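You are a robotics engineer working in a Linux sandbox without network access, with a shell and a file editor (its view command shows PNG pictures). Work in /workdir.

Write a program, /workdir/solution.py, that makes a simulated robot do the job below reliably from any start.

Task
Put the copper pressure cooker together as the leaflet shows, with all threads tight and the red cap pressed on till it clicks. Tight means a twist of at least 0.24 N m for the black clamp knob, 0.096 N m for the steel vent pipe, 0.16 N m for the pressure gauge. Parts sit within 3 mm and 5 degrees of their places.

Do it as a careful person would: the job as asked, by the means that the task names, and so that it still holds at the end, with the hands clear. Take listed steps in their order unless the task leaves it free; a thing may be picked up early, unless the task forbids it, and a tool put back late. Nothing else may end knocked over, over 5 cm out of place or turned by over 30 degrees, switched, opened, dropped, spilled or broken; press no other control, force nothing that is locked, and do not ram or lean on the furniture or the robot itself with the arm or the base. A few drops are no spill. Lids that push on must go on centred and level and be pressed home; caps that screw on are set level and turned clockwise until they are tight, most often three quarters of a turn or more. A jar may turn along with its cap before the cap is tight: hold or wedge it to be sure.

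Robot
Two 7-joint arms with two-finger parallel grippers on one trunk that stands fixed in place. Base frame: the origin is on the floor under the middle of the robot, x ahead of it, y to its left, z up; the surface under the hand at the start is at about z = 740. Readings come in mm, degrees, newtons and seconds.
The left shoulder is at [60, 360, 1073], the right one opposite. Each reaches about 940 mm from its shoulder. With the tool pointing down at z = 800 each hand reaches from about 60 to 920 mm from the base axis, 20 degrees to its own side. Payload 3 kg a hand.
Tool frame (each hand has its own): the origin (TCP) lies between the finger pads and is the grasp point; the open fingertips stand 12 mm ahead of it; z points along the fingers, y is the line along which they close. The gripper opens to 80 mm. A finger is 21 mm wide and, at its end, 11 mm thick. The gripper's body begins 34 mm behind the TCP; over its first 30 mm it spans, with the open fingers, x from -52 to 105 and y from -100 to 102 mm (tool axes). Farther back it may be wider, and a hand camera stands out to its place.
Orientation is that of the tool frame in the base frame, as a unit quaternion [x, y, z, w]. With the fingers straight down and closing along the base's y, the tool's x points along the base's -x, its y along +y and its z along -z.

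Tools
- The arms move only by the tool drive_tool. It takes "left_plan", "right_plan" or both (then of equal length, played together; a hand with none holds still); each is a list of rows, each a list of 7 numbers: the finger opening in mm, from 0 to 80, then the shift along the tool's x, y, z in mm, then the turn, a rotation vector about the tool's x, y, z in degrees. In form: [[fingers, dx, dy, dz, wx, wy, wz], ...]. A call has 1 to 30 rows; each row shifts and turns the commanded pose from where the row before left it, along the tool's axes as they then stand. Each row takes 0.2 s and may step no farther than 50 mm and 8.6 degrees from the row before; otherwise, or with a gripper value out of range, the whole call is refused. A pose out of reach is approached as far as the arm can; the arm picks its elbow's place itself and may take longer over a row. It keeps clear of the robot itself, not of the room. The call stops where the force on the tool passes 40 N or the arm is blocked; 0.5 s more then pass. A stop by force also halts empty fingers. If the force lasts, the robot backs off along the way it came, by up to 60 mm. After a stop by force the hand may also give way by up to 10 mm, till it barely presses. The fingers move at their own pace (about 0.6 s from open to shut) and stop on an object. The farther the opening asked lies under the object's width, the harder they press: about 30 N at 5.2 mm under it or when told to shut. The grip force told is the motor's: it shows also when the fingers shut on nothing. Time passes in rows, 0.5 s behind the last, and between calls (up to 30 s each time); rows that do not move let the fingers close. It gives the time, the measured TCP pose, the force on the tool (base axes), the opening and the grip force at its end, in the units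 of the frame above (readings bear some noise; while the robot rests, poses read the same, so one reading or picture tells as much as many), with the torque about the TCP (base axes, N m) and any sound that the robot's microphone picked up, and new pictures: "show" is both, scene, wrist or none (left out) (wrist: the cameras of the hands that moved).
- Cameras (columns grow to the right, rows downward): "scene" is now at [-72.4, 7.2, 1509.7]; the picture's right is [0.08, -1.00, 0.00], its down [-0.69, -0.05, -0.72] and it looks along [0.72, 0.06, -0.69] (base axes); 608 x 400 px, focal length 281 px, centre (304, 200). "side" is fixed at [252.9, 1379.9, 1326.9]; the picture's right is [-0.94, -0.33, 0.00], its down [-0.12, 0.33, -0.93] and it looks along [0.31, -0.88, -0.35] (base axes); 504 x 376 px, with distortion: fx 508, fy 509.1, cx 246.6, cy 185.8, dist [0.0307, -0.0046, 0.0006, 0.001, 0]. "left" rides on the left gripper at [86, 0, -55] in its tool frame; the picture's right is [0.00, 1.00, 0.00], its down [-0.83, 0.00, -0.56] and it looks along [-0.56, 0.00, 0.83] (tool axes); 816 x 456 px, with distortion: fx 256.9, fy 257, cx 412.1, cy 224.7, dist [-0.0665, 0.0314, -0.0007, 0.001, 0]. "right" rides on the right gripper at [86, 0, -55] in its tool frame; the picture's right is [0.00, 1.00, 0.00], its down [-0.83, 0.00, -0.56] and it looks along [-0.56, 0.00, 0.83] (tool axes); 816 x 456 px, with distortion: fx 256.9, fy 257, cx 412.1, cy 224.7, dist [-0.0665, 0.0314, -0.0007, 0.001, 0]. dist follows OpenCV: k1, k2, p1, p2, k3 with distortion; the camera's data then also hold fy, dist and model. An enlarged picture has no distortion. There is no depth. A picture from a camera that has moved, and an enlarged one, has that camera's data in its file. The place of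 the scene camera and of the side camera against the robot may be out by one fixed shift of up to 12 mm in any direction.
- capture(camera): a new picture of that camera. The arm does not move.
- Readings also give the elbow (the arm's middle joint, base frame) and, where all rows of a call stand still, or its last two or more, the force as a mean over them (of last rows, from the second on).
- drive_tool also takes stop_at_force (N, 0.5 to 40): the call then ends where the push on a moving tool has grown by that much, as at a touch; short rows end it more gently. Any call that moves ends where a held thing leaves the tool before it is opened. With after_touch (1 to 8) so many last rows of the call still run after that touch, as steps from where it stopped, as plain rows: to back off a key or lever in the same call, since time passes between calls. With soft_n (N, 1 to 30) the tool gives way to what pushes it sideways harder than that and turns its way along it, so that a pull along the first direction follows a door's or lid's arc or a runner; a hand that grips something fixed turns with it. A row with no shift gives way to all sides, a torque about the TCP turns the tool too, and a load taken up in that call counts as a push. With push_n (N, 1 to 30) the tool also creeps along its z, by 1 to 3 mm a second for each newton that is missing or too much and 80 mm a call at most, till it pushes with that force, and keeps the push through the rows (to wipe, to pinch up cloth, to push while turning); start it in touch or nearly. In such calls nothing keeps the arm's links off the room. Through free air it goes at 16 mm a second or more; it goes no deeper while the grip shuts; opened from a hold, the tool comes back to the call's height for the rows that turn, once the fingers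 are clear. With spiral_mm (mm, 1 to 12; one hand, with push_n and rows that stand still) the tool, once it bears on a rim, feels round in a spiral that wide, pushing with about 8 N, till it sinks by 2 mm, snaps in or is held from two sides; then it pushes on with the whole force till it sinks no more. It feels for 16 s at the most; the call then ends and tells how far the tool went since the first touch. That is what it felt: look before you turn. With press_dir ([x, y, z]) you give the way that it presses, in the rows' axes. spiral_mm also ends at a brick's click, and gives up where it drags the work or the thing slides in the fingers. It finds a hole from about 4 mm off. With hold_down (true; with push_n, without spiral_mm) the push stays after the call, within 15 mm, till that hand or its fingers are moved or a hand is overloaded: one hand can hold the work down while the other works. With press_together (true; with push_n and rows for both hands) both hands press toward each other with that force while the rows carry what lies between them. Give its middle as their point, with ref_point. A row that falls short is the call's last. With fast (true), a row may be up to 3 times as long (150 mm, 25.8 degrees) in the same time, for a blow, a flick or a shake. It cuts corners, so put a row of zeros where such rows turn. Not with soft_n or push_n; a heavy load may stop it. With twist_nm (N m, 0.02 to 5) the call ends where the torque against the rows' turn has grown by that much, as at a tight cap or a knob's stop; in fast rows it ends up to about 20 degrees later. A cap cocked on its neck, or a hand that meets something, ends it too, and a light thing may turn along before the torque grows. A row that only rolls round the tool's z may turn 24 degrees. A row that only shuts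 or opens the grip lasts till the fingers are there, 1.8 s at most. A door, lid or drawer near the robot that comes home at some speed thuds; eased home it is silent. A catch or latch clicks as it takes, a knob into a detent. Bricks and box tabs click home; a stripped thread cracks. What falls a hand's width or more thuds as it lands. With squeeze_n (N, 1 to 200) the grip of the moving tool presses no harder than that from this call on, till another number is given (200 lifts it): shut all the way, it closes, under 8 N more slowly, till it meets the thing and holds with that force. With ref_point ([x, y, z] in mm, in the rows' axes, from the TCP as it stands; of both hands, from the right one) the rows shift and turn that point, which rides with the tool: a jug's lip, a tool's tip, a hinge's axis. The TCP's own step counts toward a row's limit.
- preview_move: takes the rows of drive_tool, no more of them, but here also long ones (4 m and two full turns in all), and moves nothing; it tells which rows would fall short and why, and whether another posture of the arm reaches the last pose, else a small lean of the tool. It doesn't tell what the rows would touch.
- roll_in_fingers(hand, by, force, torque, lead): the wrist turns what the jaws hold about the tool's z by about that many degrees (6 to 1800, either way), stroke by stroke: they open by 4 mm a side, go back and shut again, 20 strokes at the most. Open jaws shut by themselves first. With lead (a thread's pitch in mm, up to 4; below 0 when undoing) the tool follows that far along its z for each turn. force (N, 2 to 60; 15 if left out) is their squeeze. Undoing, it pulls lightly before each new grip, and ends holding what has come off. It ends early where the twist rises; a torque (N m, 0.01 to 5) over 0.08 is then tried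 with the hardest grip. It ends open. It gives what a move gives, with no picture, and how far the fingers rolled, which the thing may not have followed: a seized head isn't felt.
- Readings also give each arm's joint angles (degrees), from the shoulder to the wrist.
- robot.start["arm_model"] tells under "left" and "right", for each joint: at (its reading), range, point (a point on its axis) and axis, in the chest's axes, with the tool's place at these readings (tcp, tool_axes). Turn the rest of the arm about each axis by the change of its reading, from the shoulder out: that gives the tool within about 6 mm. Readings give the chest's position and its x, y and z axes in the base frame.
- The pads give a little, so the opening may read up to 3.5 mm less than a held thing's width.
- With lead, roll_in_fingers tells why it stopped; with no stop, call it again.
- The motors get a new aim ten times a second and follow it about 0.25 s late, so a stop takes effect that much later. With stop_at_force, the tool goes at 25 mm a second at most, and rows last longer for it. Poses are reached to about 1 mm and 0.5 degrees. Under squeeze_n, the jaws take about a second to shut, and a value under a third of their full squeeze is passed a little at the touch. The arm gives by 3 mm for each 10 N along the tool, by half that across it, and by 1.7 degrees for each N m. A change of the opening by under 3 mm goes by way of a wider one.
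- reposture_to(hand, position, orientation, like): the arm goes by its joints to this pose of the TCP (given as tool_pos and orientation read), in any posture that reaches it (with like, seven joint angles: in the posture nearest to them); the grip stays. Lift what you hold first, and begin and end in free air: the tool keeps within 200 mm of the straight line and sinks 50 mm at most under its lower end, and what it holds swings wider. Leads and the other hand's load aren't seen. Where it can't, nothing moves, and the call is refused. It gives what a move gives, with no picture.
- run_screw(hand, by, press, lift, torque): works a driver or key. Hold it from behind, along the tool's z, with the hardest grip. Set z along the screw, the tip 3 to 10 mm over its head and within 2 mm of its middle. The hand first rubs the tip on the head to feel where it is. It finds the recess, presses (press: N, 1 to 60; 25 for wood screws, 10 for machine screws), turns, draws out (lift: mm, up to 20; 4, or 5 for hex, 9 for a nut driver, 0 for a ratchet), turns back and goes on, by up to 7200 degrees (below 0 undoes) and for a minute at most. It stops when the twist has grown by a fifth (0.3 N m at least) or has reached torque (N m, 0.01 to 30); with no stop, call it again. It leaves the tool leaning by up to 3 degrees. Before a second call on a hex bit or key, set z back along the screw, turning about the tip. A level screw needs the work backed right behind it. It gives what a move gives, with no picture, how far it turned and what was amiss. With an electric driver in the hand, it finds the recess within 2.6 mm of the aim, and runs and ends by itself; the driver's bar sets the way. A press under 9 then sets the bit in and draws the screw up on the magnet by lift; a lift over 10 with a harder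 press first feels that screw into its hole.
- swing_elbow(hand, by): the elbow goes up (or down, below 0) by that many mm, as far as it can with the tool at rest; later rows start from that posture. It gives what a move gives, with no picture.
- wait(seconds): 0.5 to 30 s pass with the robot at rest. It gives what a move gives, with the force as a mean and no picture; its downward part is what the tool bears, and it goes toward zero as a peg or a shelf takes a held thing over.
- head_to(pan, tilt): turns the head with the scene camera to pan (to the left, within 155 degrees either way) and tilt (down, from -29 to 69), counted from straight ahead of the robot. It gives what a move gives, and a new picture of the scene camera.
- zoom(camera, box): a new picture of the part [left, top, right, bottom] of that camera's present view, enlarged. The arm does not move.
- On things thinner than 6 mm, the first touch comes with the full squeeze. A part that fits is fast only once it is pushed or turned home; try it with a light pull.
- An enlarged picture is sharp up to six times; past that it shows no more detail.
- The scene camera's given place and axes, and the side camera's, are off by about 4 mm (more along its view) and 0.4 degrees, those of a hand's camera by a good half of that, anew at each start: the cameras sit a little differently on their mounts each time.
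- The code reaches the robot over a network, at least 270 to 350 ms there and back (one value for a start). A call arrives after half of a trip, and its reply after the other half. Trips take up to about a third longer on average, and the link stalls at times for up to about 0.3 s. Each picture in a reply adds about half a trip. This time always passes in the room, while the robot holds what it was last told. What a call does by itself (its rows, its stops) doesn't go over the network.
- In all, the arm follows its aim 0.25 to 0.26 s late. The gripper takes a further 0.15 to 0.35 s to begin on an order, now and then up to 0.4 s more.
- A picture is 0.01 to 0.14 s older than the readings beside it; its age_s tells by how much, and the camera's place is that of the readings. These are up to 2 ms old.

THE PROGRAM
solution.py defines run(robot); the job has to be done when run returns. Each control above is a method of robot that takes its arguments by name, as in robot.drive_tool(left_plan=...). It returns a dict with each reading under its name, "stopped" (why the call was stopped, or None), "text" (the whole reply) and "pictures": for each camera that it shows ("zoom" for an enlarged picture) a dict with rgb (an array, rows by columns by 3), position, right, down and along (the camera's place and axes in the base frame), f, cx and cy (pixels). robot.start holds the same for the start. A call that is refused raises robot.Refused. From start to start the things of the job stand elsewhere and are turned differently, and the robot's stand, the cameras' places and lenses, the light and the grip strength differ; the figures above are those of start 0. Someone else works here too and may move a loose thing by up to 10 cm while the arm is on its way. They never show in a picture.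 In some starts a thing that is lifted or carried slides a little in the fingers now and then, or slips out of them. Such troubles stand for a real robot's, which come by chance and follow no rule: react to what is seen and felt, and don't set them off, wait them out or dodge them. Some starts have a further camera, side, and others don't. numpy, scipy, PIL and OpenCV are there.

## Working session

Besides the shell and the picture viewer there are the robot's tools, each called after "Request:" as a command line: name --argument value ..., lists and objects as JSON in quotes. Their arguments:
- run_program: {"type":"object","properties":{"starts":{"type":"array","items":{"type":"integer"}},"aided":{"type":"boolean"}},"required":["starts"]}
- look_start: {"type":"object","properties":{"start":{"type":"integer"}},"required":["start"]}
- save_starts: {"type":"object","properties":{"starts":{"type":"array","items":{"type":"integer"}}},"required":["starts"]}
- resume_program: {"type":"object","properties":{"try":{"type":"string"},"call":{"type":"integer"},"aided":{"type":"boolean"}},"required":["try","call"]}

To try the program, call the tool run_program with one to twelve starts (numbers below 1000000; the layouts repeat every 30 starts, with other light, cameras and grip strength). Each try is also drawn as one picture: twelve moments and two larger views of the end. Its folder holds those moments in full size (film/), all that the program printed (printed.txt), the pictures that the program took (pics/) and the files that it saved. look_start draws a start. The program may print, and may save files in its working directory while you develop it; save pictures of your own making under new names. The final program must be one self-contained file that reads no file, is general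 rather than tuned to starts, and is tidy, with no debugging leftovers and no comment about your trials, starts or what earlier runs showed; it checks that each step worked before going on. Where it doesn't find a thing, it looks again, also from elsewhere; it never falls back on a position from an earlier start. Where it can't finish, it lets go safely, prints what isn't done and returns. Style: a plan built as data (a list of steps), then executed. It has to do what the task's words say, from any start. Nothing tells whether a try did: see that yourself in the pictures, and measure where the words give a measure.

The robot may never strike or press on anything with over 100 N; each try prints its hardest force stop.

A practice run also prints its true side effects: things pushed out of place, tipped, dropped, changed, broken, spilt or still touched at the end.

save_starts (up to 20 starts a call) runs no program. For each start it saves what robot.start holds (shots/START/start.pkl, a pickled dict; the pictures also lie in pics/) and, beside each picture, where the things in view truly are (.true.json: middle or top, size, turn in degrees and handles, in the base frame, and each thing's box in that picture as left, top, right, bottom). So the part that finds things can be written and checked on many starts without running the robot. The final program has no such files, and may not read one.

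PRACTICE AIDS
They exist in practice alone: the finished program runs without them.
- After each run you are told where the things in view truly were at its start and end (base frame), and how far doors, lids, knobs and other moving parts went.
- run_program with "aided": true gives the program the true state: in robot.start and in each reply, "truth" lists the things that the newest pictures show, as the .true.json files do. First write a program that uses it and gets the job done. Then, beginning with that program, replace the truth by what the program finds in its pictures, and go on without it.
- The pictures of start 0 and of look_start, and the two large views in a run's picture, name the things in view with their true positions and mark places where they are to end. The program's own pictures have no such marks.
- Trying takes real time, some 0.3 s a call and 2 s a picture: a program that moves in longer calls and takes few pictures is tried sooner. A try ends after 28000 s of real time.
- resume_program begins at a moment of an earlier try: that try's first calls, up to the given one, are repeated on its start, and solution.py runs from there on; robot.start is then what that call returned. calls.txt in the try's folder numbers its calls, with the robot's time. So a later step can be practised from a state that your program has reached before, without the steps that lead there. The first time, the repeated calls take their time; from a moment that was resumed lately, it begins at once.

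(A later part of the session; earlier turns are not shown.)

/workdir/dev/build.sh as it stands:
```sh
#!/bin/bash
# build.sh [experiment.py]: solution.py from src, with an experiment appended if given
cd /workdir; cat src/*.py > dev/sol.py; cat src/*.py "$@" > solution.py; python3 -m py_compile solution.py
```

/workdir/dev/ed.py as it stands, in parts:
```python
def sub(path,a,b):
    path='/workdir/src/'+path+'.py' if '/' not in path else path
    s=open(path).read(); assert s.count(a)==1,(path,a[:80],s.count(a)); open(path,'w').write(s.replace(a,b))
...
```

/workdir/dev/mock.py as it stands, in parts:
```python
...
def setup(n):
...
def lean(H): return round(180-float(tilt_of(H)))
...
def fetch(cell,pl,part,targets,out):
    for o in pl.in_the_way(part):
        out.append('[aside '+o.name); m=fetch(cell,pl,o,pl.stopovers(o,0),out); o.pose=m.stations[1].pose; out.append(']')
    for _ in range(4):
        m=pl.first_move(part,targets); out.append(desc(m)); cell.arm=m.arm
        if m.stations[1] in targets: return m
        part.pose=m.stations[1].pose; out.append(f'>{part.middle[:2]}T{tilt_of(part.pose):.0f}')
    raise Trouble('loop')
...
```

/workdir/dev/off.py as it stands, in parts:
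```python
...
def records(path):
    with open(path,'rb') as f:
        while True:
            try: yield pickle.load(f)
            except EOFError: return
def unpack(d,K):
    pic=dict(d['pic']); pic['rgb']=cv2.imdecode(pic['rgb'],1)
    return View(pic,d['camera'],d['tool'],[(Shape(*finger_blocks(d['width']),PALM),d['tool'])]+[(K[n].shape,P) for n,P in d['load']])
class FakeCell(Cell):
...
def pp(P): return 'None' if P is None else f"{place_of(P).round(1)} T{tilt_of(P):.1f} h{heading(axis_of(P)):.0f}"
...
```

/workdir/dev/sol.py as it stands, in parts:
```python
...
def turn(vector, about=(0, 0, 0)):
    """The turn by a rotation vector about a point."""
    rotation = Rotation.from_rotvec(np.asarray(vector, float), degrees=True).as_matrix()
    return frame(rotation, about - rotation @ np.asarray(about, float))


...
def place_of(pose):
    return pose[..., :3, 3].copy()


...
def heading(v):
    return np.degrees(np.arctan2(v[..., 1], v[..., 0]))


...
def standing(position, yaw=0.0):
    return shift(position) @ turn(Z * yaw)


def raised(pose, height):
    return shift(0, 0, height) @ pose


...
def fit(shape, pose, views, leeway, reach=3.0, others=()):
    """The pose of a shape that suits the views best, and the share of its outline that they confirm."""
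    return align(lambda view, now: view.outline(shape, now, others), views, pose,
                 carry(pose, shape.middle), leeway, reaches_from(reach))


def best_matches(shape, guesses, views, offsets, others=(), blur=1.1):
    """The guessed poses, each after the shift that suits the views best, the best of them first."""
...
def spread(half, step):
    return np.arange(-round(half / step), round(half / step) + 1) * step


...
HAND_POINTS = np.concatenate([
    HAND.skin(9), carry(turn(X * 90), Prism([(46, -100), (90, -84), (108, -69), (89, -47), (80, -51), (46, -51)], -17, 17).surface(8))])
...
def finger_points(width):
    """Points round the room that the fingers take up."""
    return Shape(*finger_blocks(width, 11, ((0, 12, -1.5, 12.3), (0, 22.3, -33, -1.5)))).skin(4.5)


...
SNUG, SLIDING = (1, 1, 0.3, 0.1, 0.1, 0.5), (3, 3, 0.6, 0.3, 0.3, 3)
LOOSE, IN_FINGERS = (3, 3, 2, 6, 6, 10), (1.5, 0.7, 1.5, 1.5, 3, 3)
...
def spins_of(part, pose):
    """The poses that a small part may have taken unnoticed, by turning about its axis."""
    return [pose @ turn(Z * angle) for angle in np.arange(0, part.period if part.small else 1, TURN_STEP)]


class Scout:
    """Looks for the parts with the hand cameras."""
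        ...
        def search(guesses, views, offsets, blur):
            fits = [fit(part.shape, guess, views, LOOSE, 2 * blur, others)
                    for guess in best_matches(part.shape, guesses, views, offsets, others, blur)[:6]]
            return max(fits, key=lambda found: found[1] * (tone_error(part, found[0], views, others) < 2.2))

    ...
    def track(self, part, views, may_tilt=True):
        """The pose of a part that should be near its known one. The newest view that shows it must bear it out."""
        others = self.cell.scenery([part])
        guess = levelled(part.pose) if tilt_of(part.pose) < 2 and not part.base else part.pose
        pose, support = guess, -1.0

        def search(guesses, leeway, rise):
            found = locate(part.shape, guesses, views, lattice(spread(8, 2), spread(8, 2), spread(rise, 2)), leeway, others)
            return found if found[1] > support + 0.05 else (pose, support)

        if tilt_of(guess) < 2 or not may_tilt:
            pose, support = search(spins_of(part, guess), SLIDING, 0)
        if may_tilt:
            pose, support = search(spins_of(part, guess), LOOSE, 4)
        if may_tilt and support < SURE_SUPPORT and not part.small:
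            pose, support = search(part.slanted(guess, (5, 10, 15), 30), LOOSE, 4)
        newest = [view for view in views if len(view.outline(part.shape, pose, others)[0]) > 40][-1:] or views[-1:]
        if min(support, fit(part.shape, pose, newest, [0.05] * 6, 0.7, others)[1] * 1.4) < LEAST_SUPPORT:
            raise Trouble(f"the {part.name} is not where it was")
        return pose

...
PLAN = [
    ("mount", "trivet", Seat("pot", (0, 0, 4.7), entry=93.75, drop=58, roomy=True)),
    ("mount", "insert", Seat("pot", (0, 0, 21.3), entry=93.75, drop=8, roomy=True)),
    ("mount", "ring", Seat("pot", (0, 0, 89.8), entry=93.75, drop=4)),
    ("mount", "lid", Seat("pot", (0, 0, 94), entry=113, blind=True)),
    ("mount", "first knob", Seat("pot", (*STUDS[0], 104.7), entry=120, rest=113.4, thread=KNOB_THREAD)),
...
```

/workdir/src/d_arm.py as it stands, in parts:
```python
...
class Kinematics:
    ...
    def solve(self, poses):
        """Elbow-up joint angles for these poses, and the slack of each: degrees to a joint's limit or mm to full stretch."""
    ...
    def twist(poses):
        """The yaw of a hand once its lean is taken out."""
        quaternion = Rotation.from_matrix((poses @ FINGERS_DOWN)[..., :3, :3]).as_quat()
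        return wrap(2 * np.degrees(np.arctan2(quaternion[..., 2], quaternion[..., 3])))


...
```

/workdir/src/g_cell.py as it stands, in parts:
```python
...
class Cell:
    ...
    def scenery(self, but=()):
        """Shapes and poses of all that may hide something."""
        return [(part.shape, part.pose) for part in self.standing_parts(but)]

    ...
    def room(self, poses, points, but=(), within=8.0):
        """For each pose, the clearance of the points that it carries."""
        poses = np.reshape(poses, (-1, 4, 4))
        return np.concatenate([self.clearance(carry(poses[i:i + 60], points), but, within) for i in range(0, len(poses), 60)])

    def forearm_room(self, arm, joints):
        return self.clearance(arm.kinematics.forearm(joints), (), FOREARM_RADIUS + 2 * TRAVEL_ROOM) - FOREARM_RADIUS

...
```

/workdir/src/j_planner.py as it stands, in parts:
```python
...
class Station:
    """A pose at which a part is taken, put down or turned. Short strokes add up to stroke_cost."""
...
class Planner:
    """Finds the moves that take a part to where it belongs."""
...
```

```bash
cd /workdir; cat src/k_fitter.py; cat dev/off.py; cat dev/spy.py
```

```text
# ---------------------------------------------------------------------------------------------
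# Handling the parts
# ---------------------------------------------------------------------------------------------

OFF_CENTRE, OFF_POST, OFF_HEIGHT, OFF_ANGLE = 2.4, 4.5, 2.8, 4.5
GENTLE, CAREFUL = 4.0, 8.0
FIRST_TURN, TRIAL_STEP = 119, 4
STIRS = (1.0, 1.8, 2.6, 1.5)


class Fitter:
    """The steps of the job. Each raises Trouble if it did not work, and can then be begun again."""

    def __init__(self, cell):
        self.cell, self.scout, self.planner = cell, Scout(cell), Planner(cell)
        self.origin, self.grip, self.faults = None, None, []

    def approach(self, part, move, hand):
        """Brings the hand down to a pose at a part, following the part as it is seen; gives the pose reached."""
        cell, arm, self.grip = self.cell, move.arm, move.grip
        cell.use(arm)
        cell.travel(arm, raised(hand, 110))
        views = []
        for height in (45, 12):
            views.append(self.scout.look_at(part))
            hand = self.renew(part, views) @ hand
            arm.opening = move.grip.opening
            if arm.move(raised(hand, height), 5, stop_at_force=CAREFUL)["stopped"]:
                raise Trouble(f"the hand met something over the {part.name}")
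        arm.settle(raised(hand, 12))
        touched = arm.lower(12, 2, CAREFUL)
        if place_of(arm.pose)[2] > hand[2, 3] + (3 if touched else 5):
            raise Trouble(f"the hand met something beside the {part.name}")
        if not touched:
            arm.settle(hand)
        return hand

    def renew(self, part, views, may_tilt=True):
        """Takes a part's pose from new views and gives the motion from the old one."""
        try:
            pose = self.scout.track(part, views, may_tilt)
        except Trouble:
            if part.small and not part.base:
                part.lose()
            raise
        motion = part.motion(part.pose, pose)
        self.cell.relocate(part, pose)
        return motion

    def renew_base(self, base, part, views):
        """Takes the pose of the thing that a part goes on from new views."""
        landmark = self.cell.landmark(base)
        self.renew(base if landmark is part else landmark, views, may_tilt=False)
        if landmark not in (base, part):
            base.pose = fit(base.shape, base.pose, views, SNUG, 2, self.cell.scenery([base]))[0]

    def shut(self, part, squeeze):
        arm = self.cell.arm
        arm.set_fingers(SHUT, squeeze_n=squeeze)
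        if not max(self.grip.width - 6, 0.8) < arm.width < self.grip.width + 2.5:
            raise Trouble(f"the fingers shut to {arm.width:.0f} mm on the {part.name}")

    def take(self, part, move):
        cell, arm = self.cell, move.arm
        self.approach(part, move, move.stances[0].hand)
        self.shut(part, FULL_SQUEEZE)
        cell.load, cell.hold, self.origin = part, inverse(arm.pose) @ part.pose, part.pose
        if arm.move(raised(arm.aim, 30), 5, stop_at_force=15)["stopped"]:
            self.let_go()
            part.lose()
            raise Trouble(f"the {part.name} does not come up")
        self.scout.check_hold()
        clear = cell.way_up(arm)
        if flat_distance(place_of(clear), place_of(arm.aim)) > 1 and arm.move(clear, 5, stop_at_force=CAREFUL)["stopped"]:
            raise Trouble(f"the {part.name} does not come out from under the pot")

    def let_go(self):
        """Opens the fingers a little and draws them up."""
        cell, arm = self.cell, self.cell.arm
        if cell.load:
            cell.load.pose, cell.load = arm.pose @ cell.hold, None
        arm.set_fingers(max(arm.width + 2 * GRIP_GAP * (arm.opening == SHUT), arm.opening))
        arm.follow(arm.within_reach(arm.line(raised(arm.aim, 60), 10)))

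    def put_down(self, move):
        """Sets the load down on the table, at the end of a move."""
        cell, arm, part = self.cell, self.cell.arm, self.cell.load
        pose, stance = move.stations[1].pose, move.stances[1]

        def hand(height):
            return part.motion(stance.hand @ cell.hold, raised(pose, stance.drop + height)) @ stance.hand

        cell.travel(arm, hand(25))
        self.scout.check_hold()
        arm.move(hand(12), 5, stop_at_force=CAREFUL)
        arm.lower(12 if stance.drop else 18, 1.5, GENTLE)
        self.let_go()
        if part.small:
            place = part.middle * [1, 1, 0] + Z * TABLE
            part.lose()
            self.scout.identify(place, [part])
            if part.pose is None:
                raise Trouble(f"the {part.name} is not where it was put down")

    def fetch(self, part, targets):
        """Takes a part up with a grip in which it can go to one of the targets, and gives that move."""
        for other in self.planner.in_the_way(part):
            self.put_aside(other)
        for _ in range(4):
            move = self.planner.first_move(part, targets)
            self.take(part, move)
            if move.stations[1] in targets:
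                return move
            self.put_down(move)
        raise Trouble(f"the {part.name} can't be brought into a grip that suits")

    def put_aside(self, part):
        self.put_down(self.fetch(part, self.planner.stopovers(part, 0)))

    def slide(self, move):
        """Slides the closed cooker over the table by the handle of its lid."""
        cell, arm, lid = self.cell, move.arm, self.cell.parts["lid"]
        if not arm:
            raise Trouble("no hand can slide the cooker back")
        goal, start = place_of(move.stations[1].pose), self.approach(lid, move, move.stances[0].hand)
        self.shut(lid, FULL_SQUEEZE)
        arm.move(shift((goal - place_of(lid.pose)) * [1, 1, 0]) @ arm.aim, 3, stop_at_force=25)
        cell.relocate(lid, shift((place_of(arm.pose) - place_of(start)) * [1, 1, 0]) @ lid.pose)
        self.let_go()
        self.renew_base(lid.base, None, self.scout.look_round(lid, also_wide=True))
        if flat_distance(place_of(lid.pose), goal) > 12:
            raise Trouble("the cooker did not slide all the way")

    def bring_out(self, part):
        """If a part lies close under the cooker: slides the cooker aside, puts the part in the open and slides the cooker back."""
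        cell, aside = self.cell, self.planner.slide_away_from(part)
        if aside:
            cell.vacated = cell.parts["lid"].pose if cell.vacated is None else cell.vacated
            self.slide(aside)
        if cell.vacated is not None:
            if flat_distance(part.middle, place_of(cell.vacated)) < 170:
                self.put_aside(part)
            self.slide(self.planner.slide_to(cell.vacated))
            cell.vacated = None

    def set_on(self, part, seat, stance):
        """Lowers the load onto its seat, lined up with the base as the camera sees both."""
        cell, arm, base = self.cell, self.cell.arm, self.cell.parts[seat.base]
        rest = (seat.rest or seat.place[2]) + stance.drop
        play = np.clip((seat.entry - rest) / 2, 1.8, 3.0 + stance.drop / 6)

        def hand(height):
            return part.motion(stance.hand @ cell.hold, seat.pose(base, height)) @ stance.hand

        def excess():
            return (inverse(base.pose) @ arm.pose @ cell.hold)[2, 3] - rest

        def sink():
            touched = arm.lower(excess() + 6 * (not stance.drop), np.clip(excess() / 25, 1, 2), GENTLE)
            if touched and seat.rest and not seat.thread:
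                arm.hold_still(10, push_n=10, press_dir=arm.down)
            return touched

        for _ in range(2):
            cell.travel(arm, hand(seat.entry + 50))
            views = []
            for height in (18, 4):
                if not seat.blind:
                    margin = (-part.radius - 12, part.radius + 12)
                    views += [self.scout.look(carry(seat.pose(base, seat.entry), lattice(margin, margin, (-15, 3)))), self.scout.look()]
                    self.renew_base(base, part, views)
                self.scout.check_hold()
                if arm.move(hand(seat.entry + height), 5, stop_at_force=CAREFUL)["stopped"]:
                    raise Trouble(f"the {part.name} met something over its place")
            arm.settle(hand(seat.entry + 4), 0.4)
            if seat.roomy:
                if arm.lower(excess() - 4, 2, GENTLE):
                    arm.move(raised(arm.aim, 3))
                arm.settle(hand(rest + excess()), 0.4)
            if not sink():
                if not stance.drop:
                    raise Trouble(f"the {part.name} finds nothing to rest on")
                return arm.settle(hand(rest), 0.4)
            if seat.thread:
                arm.wind(min(stance.stroke, FIRST_TURN), place_of(arm.pose @ cell.hold), push_n=5, press_dir=arm.down)
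            for radius in STIRS:
                if excess() >= play:
                    arm.stir(radius, 0.7, place_of(arm.pose @ cell.hold))
                    sink()
            if excess() < play or arm.move(raised(arm.aim, seat.entry + 45 - rest - excess()), 3, stop_at_force=CAREFUL)["stopped"]:
                return
        raise Trouble(f"the {part.name} does not go down onto its seat")

    def fault(self, part, height=None):
        """Tells how a part is off its seat, if it is. One that is not yet home may stand as high as that, and a little aslant."""
        base, home = self.cell.parts[part.seat.base], part.seat.place[2]
        level = np.clip((inverse(base.pose) @ part.pose)[2, 3], home, height or home)
        motion = part.motion(part.pose, part.seat.pose(base, level))
        miss, angle = carry(motion, part.middle) - part.middle, np.linalg.norm(turn_of(motion))
        off_centre = flat_distance(miss, 0) > (OFF_CENTRE if part.seat.roomy else OFF_POST)
        if off_centre or abs(miss[2]) > OFF_HEIGHT or angle > (2 * OFF_ANGLE if height else OFF_ANGLE):
            return f"the {part.name} is {np.linalg.norm(miss):.1f} mm and {angle:.1f} degrees off its place"

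    def inspect(self, part, height=None):
        """Checks from two sides that a part sits at its seat."""
        views = self.scout.look_round(part, also_wide=True)
        self.renew_base(part.base, part, views)
        try:
            part.pose = self.scout.track(part, views)
        except Trouble:
            part.lose()
            raise
        if self.fault(part, height):
            raise Misplaced(self.fault(part, height))

    def mount(self, part, seat):
        """Puts a part on its seat, unless it is there already."""
        cell, base, part.seat = self.cell, self.cell.parts[seat.base], seat
        if not part.base:
            twins = [other for other in cell.standing_parts() if other.shape is part.shape and not other.base]
            nearest = min(twins, key=lambda twin: flat_distance(twin.middle, place_of(seat.pose(base))))
            part.pose, nearest.pose = nearest.pose, part.pose
        if not part.base and self.fault(part, seat.rest):
            self.bring_out(part)
            if seat.blind:
                self.renew_base(base, part, self.scout.look_round(base, also_wide=True))
            target = Station(cell, part, seat.pose(base, seat.rest), seat.drop, 3.0 if seat.thread else 0.0)
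            stance = self.fetch(part, [target]).stances[1]
            self.set_on(part, seat, stance)
            self.let_go()
            part.pose = part.motion(part.pose, seat.pose(base, seat.rest)) @ part.pose
            part.turned = min(stance.stroke, FIRST_TURN)
        part.base = base
        try:
            self.inspect(part, seat.rest)
        except Misplaced as fault:
            if self.planner.cheapest(part.grips, [Station(cell, part, part.pose)]).arm:
                part.base = None
                raise
            self.faults.append(f"{fault}, where the fingers can't get at it")

    def screw(self, part, short_by=0):
        """Turns a part down its thread till it is tight, or only till it is so many degrees short of its seat.

        It is run down in so light a grip that the fingers slip before the thread comes to harm. Then the
        torque is tried in a grip that slips a little above the goal, and in a harder one if that slips too soon.
        """
        thread, seat = part.seat.thread, part.seat
        goal = 1.2 * thread.torque + 0.035
        light, firm = max(0.7 * goal / thread.friction, 8), 1.15 * goal / thread.friction
        move = self.planner.visit(part, part.grips, seat.pose(part.base), stroke_cost=16)
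        arm, stance = move.arm, move.stances[0]
        start = self.approach(part, move, part.motion(move.stations[0].pose, levelled(part.pose)) @ stance.hand)
        start = inverse(part.pose) @ start

        def height():
            return part.pose[2, 3] - seat.pose(part.base)[2, 3]

        def go_back(angle):
            arm.set_fingers(move.grip.opening)
            arm.wind(-angle, place_of(part.pose))
            arm.settle(part.pose @ start, 0.9)

        def run_down(total):
            for angle in np.diff(steps_up_to(total, total / (stance.stroke - 1)), prepend=0):
                lead = np.clip(height(), 0, thread.pitch * angle / 360)
                self.shut(part, light)
                arm.follow([raised(arm.aim, -max(lead, 0.5))])
                arm.wind(angle, place_of(part.pose))
                part.turned, part.pose = part.turned + angle, raised(part.pose, -lead)
                go_back(angle)

        part.turned = min(part.turned, thread.turn - 360 * (height() - 1.8) / thread.pitch)
        if part.turned < thread.turn - short_by:
            run_down(thread.turn - short_by - part.turned + 20)
        if short_by:
            self.let_go()
            return self.inspect(part, seat.place[2] + thread.pitch * short_by / 360)
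        for _ in range(8):
            self.shut(part, firm)
            turned, torque = self.try_torque(part, goal)
            if torque >= goal:
                self.let_go()
                return self.inspect(part)
            go_back(turned)
            if torque < 0.5 * goal:
                run_down(200)
            else:
                firm *= 1.18
        raise Trouble(f"the {part.name} does not get tight")

    def try_torque(self, part, goal):
        """Turns in small steps till the torque reaches the goal or stays low.

        Gives the turn, and the highest mean of two readings in a row.
        """
        arm, torques, highest = self.cell.arm, [], 0.0
        while len(torques) < SHORTEST_STROKE // TRIAL_STEP and highest < goal and (len(torques) < 5 or highest > 0.3 * goal):
            arm.follow([turn(-Z * TRIAL_STEP, place_of(part.pose)) @ arm.aim])
            torques.append(arm.torque_about(place_of(part.pose)))
            highest = max(highest, sum(torques[-2:]) / 2)
        return TRIAL_STEP * len(torques), highest

    def press(self, part, forces):
        """Presses a part home with the shut fingers, harder each time, till it has clicked."""
        move = self.planner.visit(part, fingertips_over(Z * (part.shape.box[1, 2] + 4)), part.pose)
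        arm = move.arm
        hand = self.approach(part, move, move.stances[0].hand)
        for force in forces:
            arm.lower(14, 1, GENTLE)
            arm.hold_still(10, push_n=force, press_dir=arm.down)
            arm.move(hand, 3)
            if [sound for sound in self.cell.link.sounds if sound in ("snap", "pop")][-1:] == ["snap"]:
                self.let_go()
                part.pose = part.motion(part.pose, part.seat.pose(part.base)) @ part.pose
                return self.inspect(part)
        raise Trouble(f"the {part.name} has not clicked")

    def recover(self):
        """Frees the hand after some trouble, and takes back its load unless that is stuck. The last grip falls out of favour."""
        cell, arm, part = self.cell, self.cell.arm, self.cell.load
        if not arm:
            return
        if self.grip:
            self.grip.cost += 1.5
        if part and arm.width > 1.5 and not arm.follow(arm.within_reach(arm.line(raised(arm.aim, 30), 5)), stop_at_force=15)["stopped"]:
            cell.travel(arm, raised(self.origin @ inverse(cell.hold), 40))
            arm.lower(50, 2, GENTLE)
        self.let_go()
        if part:
            part.lose()
import sys,time,glob; sys.path.insert(0,'/workdir/dev')
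from data import *
def records(path):
    with open(path,'rb') as f:
        while True:
            try: yield pickle.load(f)
            except EOFError: return
def unpack(d,K):
    pic=dict(d['pic']); pic['rgb']=cv2.imdecode(pic['rgb'],1)
    return View(pic,d['camera'],d['tool'],[(Shape(*finger_blocks(d['width']),PALM),d['tool'])]+[(K[n].shape,P) for n,P in d['load']])
class FakeCell(Cell):
    def __init__(s,poses):
        s.parts=kit(); s.load=None
        for n,P in poses.items(): s.parts[n].pose=P
def pp(P): return 'None' if P is None else f"{place_of(P).round(1)} T{tilt_of(P):.1f} h{heading(axis_of(P)):.0f}"
def overlay(views,things,others=()):
    ims=[]
    for v in views:
        im=np.ascontiguousarray(v.rgb.copy())
        for sh,P in things: dots(im,v.project(v.outline(sh,P,others)[0]))
        ims.append(im)
    return ims
def replay_id(r):
    c=FakeCell(r['poses']); sus=[c.parts[n] for n in r['suspects']]
    for p in sus: p.pose=None
    V=[unpack(d,c.parts) for d in r['views']]; sc=Scout(c); sc.look_round=lambda *a,**k:V
    t=time.process_time(); sc.identify(r['place'],sus); f=[p for p in sus if p.pose is not None]
    return c,V,(f[0] if f else None),time.process_time()-t
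def picmap(run):
    calls=[l.split() for l in open(f'/workdir/runs/{run}/calls.txt')]
    cs=[int(c[0]) for c in calls if c[-1] in('zoom','capture')]
    fs=sorted((f for f in glob.glob(f'/workdir/runs/{run}/pics/*.json') if not f.split('/')[-1].startswith('000') and 'true' not in f),key=lambda f:int(f.split('/')[-1].split('_')[0]))
    assert len(cs)==len(fs),(len(cs),len(fs))
    return dict(zip(cs,fs))

# ---- dev spying (not part of the solution)
import pickle, time, sys, traceback, os, resource
np.set_printoptions(precision=1, suppress=True, linewidth=220)
import builtins
def log(*a):
    with open('log.txt','a') as f: builtins.print(*a,file=f)
SPY={'n':0,'cell':None,'save':[]}
def now(): 
    return f"[{SPY['cell'].link.readings['time_s']:.0f}s c{SPY['n']} cpu{time.process_time():.0f}]"
def pp(P): return 'None' if P is None else f"{place_of(P)} T{tilt_of(P):.1f} y{heading(P[:3,0]):.1f}"
def wrap_method(cls,name,after):
    old=getattr(cls,name)
    def new(self,*a,**k):
        r=old(self,*a,**k); after(self,r,*a,**k); return r
    setattr(cls,name,new)
_ci=Cell.__init__
def ci(self,robot): SPY['cell']=self; _ci(self,robot)
Cell.__init__=ci
def _call(self,r,control,**k):
    SPY['n']+=1
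    for h in ('left','right'):
        e=self.readings[h+'_elbow']; j=self.readings[h+'_joint angles']
        if abs(e[1])>SPY.get(h,(0,))[0]: SPY[h]=(abs(e[1]),SPY['n'],j[:4])
    ex=[l[:110] for l in r['text'].splitlines() if l.startswith('heard') or ('stopped' in l and 'as much as was asked' not in l) or 'out of reach' in l]
    if ex and control!='swing_elbow': log(now(),'   !',control,ex)
wrap_method(Link,'call',_call)
LAST={}
_loc=locate
def locate(shape,guesses,views,offsets,leeway,others=()):
    r=_loc(shape,guesses,views,offsets,leeway,others); LAST.update(shape=shape,guess=guesses[0],views=views,res=r,others=others); return r
def draw(tag,things=None):
    ims=[]
    for v in LAST['views'][-4:]:
        im=np.ascontiguousarray(v.rgb.copy())
        for sh,pose in things or [(LAST['shape'],LAST['res'][0])]:
            for p in v.project(v.outline(sh,pose,LAST['others'])[0]): cv2.circle(im,tuple(np.round(p*16).astype(int)),16,(0,255,0),-1,cv2.LINE_AA,4)
        ims.append(cv2.resize(im,(816,456)))
    cv2.imwrite('d%04d_%s.jpg'%(SPY['n'],tag.replace(' ','_')),np.hstack(ims)[...,::-1])
def packed(v): 
    n={id(p.shape):p.name for p in SPY['cell'].parts.values()}
    return dict(pic={k:(cv2.imencode('.png',x)[1] if k=='rgb' else x) for k,x in v.picture.items()},camera=v.camera,tool=v.tool,width=SPY['cell'].arm.width,load=[(n[id(s)],P) for s,P in v.blinds if id(s) in n])
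def keep(tag,views,**k):
    c=SPY['cell']
    with open('views.pkl','ab') as f: pickle.dump(dict(tag=tag,n=SPY['n'],views=[packed(v) for v in views],poses={n:p.pose for n,p in c.parts.items() if p is not c.load},truth=c.link.readings.get('truth'),**k),f)
def guarded(cls,name,label):
    old=getattr(cls,name)
    def new(self,*a,**k):
        c=SPY['cell']; nm=(a[0] if a else c.load).name; ok=False
        try: r=old(self,*a,**k); ok=True; return r
        finally:
            if LAST:
                P,s=LAST['res']; g=LAST['guess']
                log(now(),f"  {label} {nm} {pp(P) if label=='track' else ''} d{carry(P,LAST['shape'].middle)-carry(g,LAST['shape'].middle)} r{turn_of(P@inverse(g))} s{s:.2f}"+('' if ok else ' FAILED')+(f' w{c.arm.width}' if label=='hold' else ''))
                draw(label+'_'+nm)
                if not ok or s<0.5 or label=='hold': keep(label,LAST['views'],name=nm,guess=g,res=P)
    setattr(cls,name,new)
guarded(Scout,'track','track'); guarded(Scout,'check_hold','hold')
wrap_method(Scout,'find_large',lambda s,r,part,plan:log(now(),'  large',part.name,pp(part.pose)))
_lr=Scout.look_round
def lr(self,part,**k): LAST['round']=_lr(self,part,**k); return LAST['round']
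Scout.look_round=lr
_id=Scout.identify
def idf(self,place,suspects):
    _id(self,place,suspects); f=[p for p in suspects if p.pose is not None]
    V=LAST['round']; keep('identify',V,place=place,suspects=[p.name for p in suspects])
    if f:
        p=f[0]; o=self.cell.scenery([p]); LAST.update(views=V,others=o); draw('id_'+p.name,[(p.shape,p.pose)])
        log(now(),'  id',place,p.name,pp(p.pose),'mid',p.middle,'s%.2f tone %.1f'%(fit(p.shape,p.pose,V,[.05]*6,.7,o)[1],tone_error(p,p.pose,V,o)),truth(p))
    else: log(now(),'  id',place,'nothing')
Scout.identify=idf
wrap_method(Scout,'find_small',lambda s,r,plan:keep('survey',plan.views))
wrap_method(Camera,'calibrate',lambda s,r:log(now(),'  calib',r,place_of(s.mount)))


def lean_(H): return round(180-float(tilt_of(H)))
def desc(m): return m.arm.name[0]+'/'.join(str(lean_(s.hand))+(f'd{s.drop:.0f}' if s.drop else '')+(f's{s.stroke:.0f}' if s.stroke else '') for s in m.stances)+f'({m.cost:.0f}) w{m.grip.width} at {place_of(m.stations[-1].pose)}'
wrap_method(Planner,'first_move',lambda s,r,part,t:log(now(),'  move',part.name,desc(r)))
wrap_method(Planner,'visit',lambda s,r,part,*a,**k:log(now(),'  visit',part.name,desc(r)))
def announce(name):
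    old=getattr(Fitter,name)
    def new(self,*a,**k):
        log(now(),name.upper(),a[0].name if a else '')
        try: return old(self,*a,**k)
        except Trouble as e: log(now(),'  TROUBLE',e); raise
    setattr(Fitter,name,new)
for n in ('mount','screw','press','recover'): announce(n)
def _lower(self,r,depth,*a,**k):
    c=SPY['cell']; log(now(),f'  lower {depth:.1f} touch={r} F{self.force}',('load '+pp(self.pose@c.hold)) if c.load else place_of(self.pose))
wrap_method(Arm,'lower',_lower)
def _wind(self,r,angle,about,**k):
    if angle>0: log(now(),f"  wind {angle:.0f} T{self.torque_about(about):.3f} F{self.force} w{self.width} gf{self.reading('grip_force')} off{(place_of(self.pose)-about)}")
wrap_method(Arm,'wind',_wind)
TQ=[]
wrap_method(Arm,'torque_about',lambda s,r,p:TQ.append(r))
wrap_method(Fitter,'try_torque',lambda s,r,part,goal:log(now(),f"  torque {r[1]:.3f} gf{s.cell.arm.reading('grip_force')} goal {goal:.3f} turned {part.turned:.0f}",' '.join(f'{t:.2f}' for t in TQ[-r[0]//TRIAL_STEP:]),'F',s.cell.arm.force))
def truth(part,pose=None):
    T=SPY['cell'].link.readings.get('truth')
    if not T: return ''
    T=T['things'] if isinstance(T,dict) else T
    mid=carry(part.pose if pose is None else pose,part.shape.middle*Z); c=[t for t in T if part.name.split()[-1] in t['name']]
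    if not c: return ' (no truth)'
    t=min(c,key=lambda t:np.linalg.norm(mid-t['centre'])); return f" TRUE {part.name} {t['centre']} y{t['yaw']} T{t['tilt']} err{mid-t['centre']}"
def _insp(self,r,part,height=None):
    m=part.motion(part.pose,part.seat.pose(part.base,height)); log(now(),'  INSPECTED',part.name,part.middle-carry(m,part.middle),turn_of(m),truth(part),truth(part.base))
wrap_method(Fitter,'inspect',_insp)
def _set(self,r,part,seat,stance):
    c=self.cell; log(now(),'  set_on',pp(inverse(c.parts[seat.base].pose)@c.arm.pose@c.hold),'F',c.arm.force,truth(part,c.arm.pose@c.hold) if stance.drop else '',truth(c.parts[seat.base]) if stance.drop else '')
wrap_method(Arm,'stir',lambda s,r,radius,*a:log(now(),'  STIR',radius,pp(s.pose@SPY['cell'].hold),s.force))
wrap_method(Scout,'find_fallen',lambda s,r,part,plan:log(now(),'  fallen',part.name,pp(r),truth(part,r) if r is not None else ''))
wrap_method(Fitter,'set_on',_set)
wrap_method(Fitter,'slide',lambda s,r,m:log(now(),'  SLID',desc(m),pp(s.cell.parts['lid'].pose),truth(s.cell.parts['pot'])))
wrap_method(Cell,'way_up',lambda s,r,arm:np.linalg.norm(place_of(r)-place_of(arm.aim))>1 and log(now(),'  WAY UP',place_of(r)-place_of(arm.aim)))
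def spied(run):
    def wrapped(robot):
        try: run(robot)
        except Exception as e:
            log(traceback.format_exc()); print('CRASH',repr(e)[:150])
        log(now(),'mem',resource.getrusage(resource.RUSAGE_SELF).ru_maxrss//1024,'ELBOW',SPY['left'],SPY['right'])
    return wrapped
run=spied(run)
```

```bash
cd /workdir; ls runs | tail -30; cat dev/ed.py; cat dev/data.py | head -30; grep -n "track pot\|track lid" runs/033_start22/log.txt | cut -c1-170 | head -40
```

```text
030_start19
030_start30
030_start31
030_start32
030_start33
030_start34
030_start35
030_start36
030_start47
031_start5
032_start19
032_start30
032_start31
032_start32
032_start33
032_start36
032_start38
032_start40
032_start42
032_start47
033_start20
033_start21
033_start22
033_start23
033_start24
033_start25
033_start26
033_start27
033_start28
033_start29
def sub(path,a,b):
    path='/workdir/src/'+path+'.py' if '/' not in path else path
    s=open(path).read(); assert s.count(a)==1,(path,a[:80],s.count(a)); open(path,'w').write(s.replace(a,b))
def between(path,a,b,new):
    path='/workdir/src/'+path+'.py' if '/' not in path else path
    s=open(path).read(); assert s.count(a)==1,(path,a,s.count(a)); i=s.index(a); j=len(s) if b is None else s.index(b,i); open(path,'w').write(s[:i]+new+s[j:])
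import sys,pickle; sys.path.insert(0,'/workdir/dev')
from sol import *
np.set_printoptions(precision=2, suppress=True, linewidth=200)
NOM=frame(Rotation.from_euler('xyz',[-34.2,0,90],degrees=True).as_matrix(),[85.6,0,-54.4])
MOUNTS=pickle.load(open('/workdir/dev/mounts.pkl','rb'))
def told(pic):
    return frame(Rotation.from_matrix(np.array([pic['right'],pic['down'],pic['along']]).T).as_matrix(),pic['position'])@inverse(NOM)
def tools(E):
    d=np.median([np.r_[turn_of(e['pose']@inverse(told(e['pic']))),place_of(e['pose'])-place_of(told(e['pic']))] for e in E],0)
    for e in E:
        t=told(e['pic']); e['tool']=shift(d[3:])@turn(d[:3],place_of(t))@t
    return d
def load6(s):
    D=pickle.load(open(f'/workdir/runs/006_start{s}/log.pkl','rb'))
    for h in ('left','right'): tools([e for e in D['log'] if e['hand']==h])
    return D
def grid(ims,cols,out,sc=1):
    ims=[cv2.resize(i,None,fx=sc,fy=sc,interpolation=cv2.INTER_AREA if sc<1 else cv2.INTER_CUBIC) if sc!=1 else i for i in ims]
    H=max(i.shape[0] for i in ims); W=max(i.shape[1] for i in ims); rows=-(-len(ims)//cols)
    g=np.zeros((rows*H,cols*W,3),np.uint8)
    for k,im in enumerate(ims): g[(k//cols)*H:(k//cols)*H+im.shape[0],(k%cols)*W:(k%cols)*W+im.shape[1]]=im
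    cv2.imwrite(out,g[...,::-1])
def dots(im,px,col=(0,255,0),r=1):
    for p in px:
        if np.abs(p).max()<5000: cv2.circle(im,tuple(np.round(p*16).astype(int)),int(r*16),col,-1,cv2.LINE_AA,4)
    return im
def load7(path='/workdir/runs/007_start0/log.pkl'):
    D=pickle.load(open(path,'rb')); out=[]
    for e in D['log']:
        v=View(dict(rgb=e['rgb'],f=e['focal'][0],fy=e['focal'][1],cx=e['c'][0]+.5,cy=e['c'][1]+.5),e['camera'],e['tool'],[(Shape(*finger_blocks(e['width']),block((-35,35),(-102,102),(-100,-34))),e['tool'])])
57:[446s c149 cpu239]   track pot [741.9 143.6 740. ] T0.4 y-89.2 d[ 5.2 -4.5  0.7] r[0.1 0.3 0.3] s0.60
59:[451s c153 cpu240]   track pot [742.2 143.6 740.2] T0.3 y-89.1 d[ 0.5 -0.1  0.1] r[0.2 0.2 0. ] s0.60
64:[483s c171 cpu242]   track pot [741.7 143.1 739.6] T0.3 y-89.0 d[-0.2 -0.4 -0.6] r[-0.2  0.3  0.1] s0.59
73:[522s c188 cpu248]   track pot [741.9 143.1 739.9] T0.1 y-89.0 d[ 0.2 -0.   0.3] r[ 0.   0.1 -0. ] s0.57
75:[527s c192 cpu249]   track pot [742.  143.4 740. ] T0.1 y-89.0 d[0.2 0.2 0.1] r[ 0.1  0.1 -0. ] s0.60
80:[568s c213 cpu251]   track pot [742.7 143.3 740.2] T0.2 y-88.5 d[ 0.5 -0.1  0.1] r[ 0.  -0.2  0.5] s0.64
97:[652s c251 cpu268]   track pot [742.8 143.6 740. ] T0.1 y-88.6 d[ 0.1  0.2 -0.1] r[ 0.1  0.  -0.1] s0.60
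99:[657s c255 cpu269]   track pot [742.7 143.7 740.1] T0.3 y-88.6 d[ 0.  -0.1  0.1] r[0.3 0.1 0. ] s0.59
103:[688s c276 cpu270]   track pot [743.  143.7 741. ] T0.4 y-88.8 d[-0.1 -0.2  0.9] r[ 0.2 -0.3 -0.2] s0.59
107:[700s c282 cpu272]   track pot [742.9 143.3 741.2] T0.2 y-88.6 d[-0.3 -0.5  0.2] r[ 0.  -0.2  0.2] s0.51
109:[716s c286 cpu277]   track lid [ 695.2 -194.1  739.8] T0.1 y-41.8 d[-0.2 -0.2 -0.2] r[ 0.1  0.1 -0. ] s0.89
110:[721s c288 cpu277]   track lid [ 695.3 -194.   740. ] T0.1 y-41.7 d[0.1 0.  0.1] r[0.1 0.  0. ] s0.85
117:[776s c315 cpu282]   track pot [742.5 142.9 741. ] T0.0 y-88.5 d[-0.4 -0.3 -0.2] r[-0.   0.   0.1] s0.37
118:[776s c315 cpu283]   track lid [743.2 143.1 834.2] T0.1 y-88.3 d[ 1.2  0.3 -1. ] r[-0.1  0.3  0.2] s0.76
126:[808s c330 cpu287]   track lid [743.4 143.1 834.2] T0.2 y-88.3 d[ 0.2 -0.1 -0. ] r[0.2 0.  0. ] s0.66
128:[814s c334 cpu289]   track lid [743.4 143.  833.9] T0.1 y-88.4 d[-0.1 -0.1 -0.4] r[-0.1 -0.  -0.1] s0.66
144:[928s c387 cpu308]   track lid [743.5 143.5 834.1] T0.3 y-88.1 d[0.3 0.4 0.3] r[0.1 0.  0.5] s0.68
146:[934s c391 cpu310]   track lid [743.4 143.6 834.4] T0.3 y-88.1 d[-0.1  0.1  0.2] r[0.1 0.  0. ] s0.68
163:[1059s c448 cpu331]   track lid [743.3 143.1 833.5] T0.2 y-88.3 d[ 0.2 -0.1 -0.3] r[ 0.  -0.  -0.1] s0.70
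165:[1064s c452 cpu333]   track lid [743.2 143.2 833.8] T0.2 y-88.3 d[-0.1  0.1  0.2] r[-0.  0.  0.] s0.71
181:[1177s c504 cpu350]   track lid [743.3 143.  834. ] T0.2 y-88.3 d[-0.2  0.   0.2] r[ 0.  -0.1  0.1] s0.66
183:[1182s c508 cpu351]   track lid [743.4 143.1 834. ] T0.2 y-88.2 d[0.1 0.1 0. ] r[ 0.  -0.   0.1] s0.70
200:[1307s c564 cpu375]   track lid [743.4 143.2 833.9] T0.2 y-88.3 d[ 0.2 -0.2  0.1] r[ 0.1 -0.  -0. ] s0.67
202:[1313s c568 cpu378]   track lid [743.3 143.2 833.8] T0.2 y-88.4 d[-0.2  0.  -0.1] r[ 0.  -0.1 -0. ] s0.68
218:[1422s c616 cpu398]   track lid [743.5 143.  834. ] T0.2 y-88.3 d[ 0.2 -0.3  0.3] r[ 0.  -0.   0.2] s0.67
220:[1428s c620 cpu400]   track lid [743.5 143.  833.9] T0.1 y-88.3 d[-0.1  0.  -0.1] r[-0. -0. -0.] s0.66
```

```bash
cd /workdir/dev; python3 - <<'E'
from ed import *
sub('i_scout','''        if may_tilt:
            pose, support = search(spins_of(part, guess), LOOSE, 4)
''','''        if may_tilt:
            pose, support = search(spins_of(part, guess), LOOSE, 4)
        if part.period > 90:
            spun = [pose @ turn(Z * angle) for angle in spread(30, 1.5)]
            pose, support = search(best_matches(part.shape, spun, views[-2:], np.zeros((1, 3)), others)[:1], SLIDING, 0)
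''')
E
cd ..; dev/build.sh; cat > dev/ryaw.py <<'E'
from off import *
import glob
for run in sys.argv[1:]:
  for r in records(f'/workdir/runs/{run}/views.pkl'):
    if r['tag']=='track' and r['name'] in('pot','lid'):
        c=FakeCell(r['poses']); p=c.parts[r['name']]
        V=[unpack(d,c.parts) for d in r['views']]
        for dy in (0,-6,9,20):
            p.pose=r['guess']@turn(Z*dy); t=time.process_time()
            try:
                P=Scout(c).track(p,V,False); print(run,r['n'],r['name'],len(V),dy,pp(P),'yaw %.1f'%heading(P[:3,0]),'s%.2f'%fit(p.shape,P,V,[.05]*6,.7,c.scenery([p]))[1],'%.1fs'%(time.process_time()-t))
            except Trouble as e: print(run,r['n'],dy,e)
E
cd dev; python3 ryaw.py 033_start22 033_start20 033_start21 033_start23 033_start24
```

```text
033_start22 315 pot 4 0 [742.3 143.  740.6] T0.1 h89 yaw -99.8 s0.62 2.8s
033_start22 315 pot 4 -6 [742.4 143.  740.6] T0.1 h107 yaw -99.9 s0.63 2.3s
033_start22 315 pot 4 9 [742.3 142.9 740.7] T0.1 h94 yaw -99.9 s0.63 1.9s
033_start22 315 pot 4 20 [742.3 143.  740.6] T0.1 h96 yaw -99.8 s0.63 2.3s
```

```bash
cd /workdir; cat dev/mock.py; grep -n "trivet" runs/033_start22/log.txt | cut -c1-170 | head -20
```

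```text
import sys,json,time,glob; sys.path.insert(0,'/workdir/dev')
from data import *
np.set_printoptions(precision=0)
class R:
    class Refused(Exception): pass
    def __init__(s,n): s.start=pickle.load(open(f'/workdir/shots/{n}/start.pkl','rb'))
NAMES={'pot':'pot','trivet':'trivet','insert':'insert','ring':'ring','lid':'lid','weight':'weight','pipe':'vent pipe','cap':'cap','gauge':'gauge'}
def setup(n):
    cell=Cell(R(n)); T=json.load(open(f'/workdir/shots/{n}/pics/000_scene.true.json'))['things']; kn=['first knob','second knob']
    for t in T:
        k=t['name'].split()[-1]; nm=kn.pop(0) if k=='knob' else NAMES.get(k)
        if not nm: continue
        p=cell.parts[nm]; P=turn(Z*t['yaw'])@turn(Y*t['tilt']); P=shift(t['centre']-carry(P,p.shape.middle*Z))@P
        P[2,3]+=max(0,740-carry(P,p.points)[:,2].min()) if t['tilt'] else t['foot_top_z'][0]-P[2,3]
        p.pose=P
    pot=cell.parts['pot'].pose; cell.parts['board'].pose=shift(-147,0,0)@pot; cell.parts['leaflet'].pose=shift(pot[0,3]+250,pot[1,3],740)
    x=pot[0,3]; cell.table_top=Prism([(x-215,-620),(x+400,-620),(x+400,620),(x-215,620)],739,900); cell.arm=cell.arms[0]
    return cell
def lean(H): return round(180-float(tilt_of(H)))
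def desc(m): return m.arm.name[0]+'/'.join(str(lean(s.hand))+(f'd{s.drop:.0f}' if s.drop else '')+(f's{s.stroke:.0f}' if s.stroke else '') for s in m.stances)+f'({m.cost:.0f})'
def fetch(cell,pl,part,targets,out):
    for o in pl.in_the_way(part):
        out.append('[aside '+o.name); m=fetch(cell,pl,o,pl.stopovers(o,0),out); o.pose=m.stations[1].pose; out.append(']')
    for _ in range(4):
        m=pl.first_move(part,targets); out.append(desc(m)); cell.arm=m.arm
        if m.stations[1] in targets: return m
        part.pose=m.stations[1].pose; out.append(f'>{part.middle[:2]}T{tilt_of(part.pose):.0f}')
    raise Trouble('loop')
def play(cell):
    pl=Planner(cell); out=[]; seen=set()
    for action,name,*s in PLAN:
        part=cell.parts[name]
        try:
            if action=='mount':
                out.append('|'+name[:3]); seat=s[0]; base=cell.parts[seat.base]
                twins=[o for o in cell.standing_parts() if o.shape is part.shape and not o.base]
                nr=min(twins,key=lambda t:flat_distance(t.middle,place_of(seat.pose(base)))); part.pose,nr.pose=nr.pose,part.pose
                try: fetch(cell,pl,part,[Station(cell,part,seat.pose(base,seat.rest),seat.drop,3.0 if seat.thread else 0.0)],out)
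                finally: part.pose=seat.pose(base); part.base,part.seat=base,seat
                cell.viewpoints(part)
            elif action=='screw' and name not in seen:
                seen.add(name); out.append('S'+desc(pl.visit(part,part.grips,part.pose,16)))
            elif action=='press': out.append('P'+desc(pl.visit(part,fingertips_over(Z*20),part.pose)))
        except Trouble as e: out.append(f'!!{e}')
    return ' '.join(out)
if __name__=='__main__':
    for n in map(int,sys.argv[1:]):
        t=time.process_time(); c=setup(n); s=play(c); print(n,place_of(c.parts['pot'].pose)[:2],f'{time.process_time()-t:.0f}s',s,flush=True)
7:[49s c29 cpu26]   large trivet [860.2 375.5 740. ] T0.2 y37.8
16:[181s c58 cpu96] MOUNT trivet
17:[181s c58 cpu145]   move trivet l0/0d36(33) w3.5 at [739.7 145.9 744.3]
18:[216s c60 cpu146]   track trivet [860.3 374.8 740.2] T1.4 y37.8 d[-0.1 -0.7  0.2] r[ 0.5 -1.2 -0. ] s0.56
19:[220s c62 cpu147]   track trivet [862.3 375.1 744.7] T8.2 y37.8 d[ 0.5  0.5 -0.2] r[-0.1 -6.5 -0.2] s0.29 FAILED
20:[220s c62 cpu147]   TROUBLE the trivet is not where it was
26:[264s c86 cpu152]   large trivet [937.9 413.9 740. ] T0.2 y40.8
29:[264s c86 cpu157] MOUNT trivet
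30:[264s c86 cpu192]   move trivet l35/35(9) w3.5 at [786. 588. 740.]
31:[303s c90 cpu193]   track trivet [939.4 414.  739.5] T0.6 y40.7 d[ 1.4  0.  -0.5] r[ 0.4 -0.5 -0. ] s0.73
32:[308s c92 cpu193]   track trivet [939.  413.7 740.1] T1.4 y40.7 d[-0.3 -0.3  0.5] r[ 0.9 -1.1 -0. ] s0.78
34:[310s c93 cpu193]   TROUBLE the hand met something over the trivet
40:[346s c116 cpu197]   large trivet [938.8 414.4 740. ] T0.2 y40.6
43:[346s c116 cpu201] MOUNT trivet
44:[346s c116 cpu235]   move trivet l35/35(11) w3.5 at [786. 588. 740.]
45:[384s c119 cpu235]   track trivet [939.4 414.1 739.8] T0.6 y40.7 d[ 0.5 -0.4 -0.2] r[ 0.4 -0.5  0.1] s0.72
46:[389s c121 cpu235]   track trivet [939.7 414.1 739.6] T0.4 y40.8 d[ 0.4  0.1 -0.3] r[ 0.3 -0.3  0.1] s0.83
49:[400s c127 cpu236]   hold trivet  d[-0.1  0.3 -1. ] r[ 0.3  0.2 -0.6] s0.86 w1.9
50:[406s c129 cpu236]   hold trivet  d[ 0.4 -0.4  3.2] r[0.2 8.2 0.3] s0.84 w1.9
52:[415s c133 cpu237]   move trivet l0/0d36(25) w25 at [737.1 147.9 744.1]
```

```bash
cd /workdir/dev; cat > t1.py <<'E'
from mock import *
c=setup(22); p=c.parts['trivet']; p.pose=standing((939,414,740),40.7); pl=Planner(c); out=[]
seat=PLAN[0][2]; t=time.process_time()
try: fetch(c,pl,p,[Station(c,p,seat.pose(c.parts['pot'],seat.rest),seat.drop)],out)
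except Trouble as e: out.append(str(e))
print(out,time.process_time()-t)
E
python3 t1.py & (python3 mock.py 3 4 7 8 9 10 > /tmp/m1.txt); wait; cat /tmp/m1.txt
```

```text
['no hand can move the trivet from where it is'] 44.28842767
3 [740.   4.] 95s |tri l8/8d40(37) |ins r25/25(4) |rin l0/0d2(4) |lid r0/0(1) |fir l0/0s165(1) Sl0s240(4) |sec l16/16s90(4) Sr0s240(4) |ven l0/0s105(3) Sl0s105(7) |cap r0/0(1) Pr0(0) |gau r16/16s105(3) Sr25s135(9) |wei l0/0(0)
4 [776.  40.] 108s |tri l0/0(5) >[798. 504.]T0 l0/0d36(25) |ins r35/35d8(15) |rin l0/0d2(4) |lid r16/16(3) |fir l0/0s165(1) Sl0s240(4) |sec l16/16s60(5) Sr0s240(4) |ven l0/0s105(3) Sl0s105(7) |cap l20/8(4) Pl0(0) |gau l16/16s60(5) Sl25s105(11) |wei r45/45(13)
7 [776. -31.] 116s |tri l16/16(7) >[810. 468.]T0 l8/8d40(36) |ins r25/25(9) |rin l0/0d2(4) |lid r8/8(2) |fir l0/0s165(1) Sl0s240(4) |sec l25/25s45(11) Sr0s240(4) |ven l0/0s105(3) Sl0s105(7) |cap r0/0(1) Pr0(0) |gau r16/16s60(5) Sr35s120(11) |wei l0/0(0)
8 [740. 146.] 96s |tri l8/8d40(36) |ins r35/35d8(15) |rin [aside first knob l9/0(1) ] l0/0d2(4) |lid r25/25(4) |fir l0/0s165(1) Sl0s240(3) |sec l0/0s165(1) Sl0s240(4) |ven l0/0s105(3) Sl0s105(7) |cap l0/0(1) Pl0(0) |gau l0/0s165(1) Sl0s240(4) |wei l0/0(1)
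9 [740. 146.] 100s |tri l8/8(6) >[822. 336.]T0 l0/0d36(25) |ins r25/25(7) |rin l0/0d2(4) |lid r25/25(3) |fir l0/0s165(1) Sl0s240(3) |sec l0/0s165(1) Sl0s240(4) |ven l0/0s105(2) Sl0s105(7) |cap l0/0(1) Pl0(0) |gau l0/0s165(1) Sl0s240(4) |wei l8/8(1)
10 [740. 146.] 92s |tri l0/0d36(28) |ins r35/35d8(14) |rin l0/0d2(4) |lid r25/25(4) |fir l0/0s165(1) Sl0s240(3) |sec l0/0s165(1) Sl0s240(4) |ven l0/0s105(3) Sl0s105(7) |cap l0/0(1) Pl0(0) |gau l0/0s165(1) Sl0s240(4) |wei l0/0(0)
```

```bash
cd /workdir/dev; cat > t1.py <<'E'
from mock import *
c=setup(22); p=c.parts['trivet']; p.pose=standing((939,414,740),40.7); pl=Planner(c); out=[]
arm=c.arms[0]
for n,q in c.parts.items(): print(n,place_of(q.pose))
for g in p.grips:
    H=p.pose@p.turns@g.pose
    j,s=arm.kinematics.solve(H); s2=arm.kinematics.solve(raised(H,70))[1]
    fr=c.forearm_room(arm,j); room=c.room(H,np.r_[HAND_POINTS,finger_points(g.opening)])
    for k in range(4):
        if s[k]>-10: print(place_of(g.pose),lean(H[k]),'yaw %.0f'%arm.kinematics.twist(H[k]),'slack %.0f %.0f forearm %.0f room %.1f'%(s[k],s2[k],fr[k],room[k]))
E
python3 t1.py; cd ..; grep -h "FAILED" runs/03[0-3]_*/log.txt runs/02[7-9]_*/log.txt | grep track | awk '{print $5,$6}' | sed 's/\[.*//' | sort | uniq -c
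```

```text
pot [740. 146. 740.]
ring [697. 402. 740.]
lid [ 696. -194.  740.]
insert [885. -49. 740.]
trivet [939. 414. 740.]
board [593. 146. 740.]
leaflet [990. 146. 740.]
first knob [713. 413. 740.]
second knob [631. 406. 742.]
vent pipe [604. 362. 740.]
cap [587.  56. 748.]
gauge [577. -64. 740.]
weight [600. 295. 748.]
[18.  0. 23.] 35 yaw -139 slack 1 13 forearm -17 room -2.5
[19.  0. 22.] 45 yaw -139 slack 8 22 forearm -2 room 4.1
[-18.   0.  23.] 35 yaw 41 slack 1 13 forearm -17 room -2.5
[-19.   0.  22.] 45 yaw 41 slack 8 22 forearm -2 room -7.6
[-47.   0.  23.] 25 yaw 41 slack 9 19 forearm -8 room 4.7
[-47.   0.  23.] 35 yaw 41 slack 20 33 forearm -7 room 4.7
[-48.   0.  22.] 45 yaw 41 slack 14 16 forearm 6 room -7.6
[-59.   0.  23.] 16 yaw 41 slack 2 11 forearm 19 room 4.7
[-60.   0.  23.] 25 yaw 41 slack 18 29 forearm -7 room 4.7
[-60.   0.  23.] 35 yaw 41 slack 28 32 forearm -1 room 4.7
[-60.   0.  23.] 35 yaw -49 slack 0 11 forearm 40 room 4.7
[-61.   0.  22.] 45 yaw 41 slack 11 13 forearm 11 room -7.6
[-61.   0.  22.] 45 yaw -49 slack 4 17 forearm 40 room -7.6
      1 first knob
      2 insert 
      1 pot 
      1 ring 
      2 second knob
      7 trivet 
      1 weight 
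```

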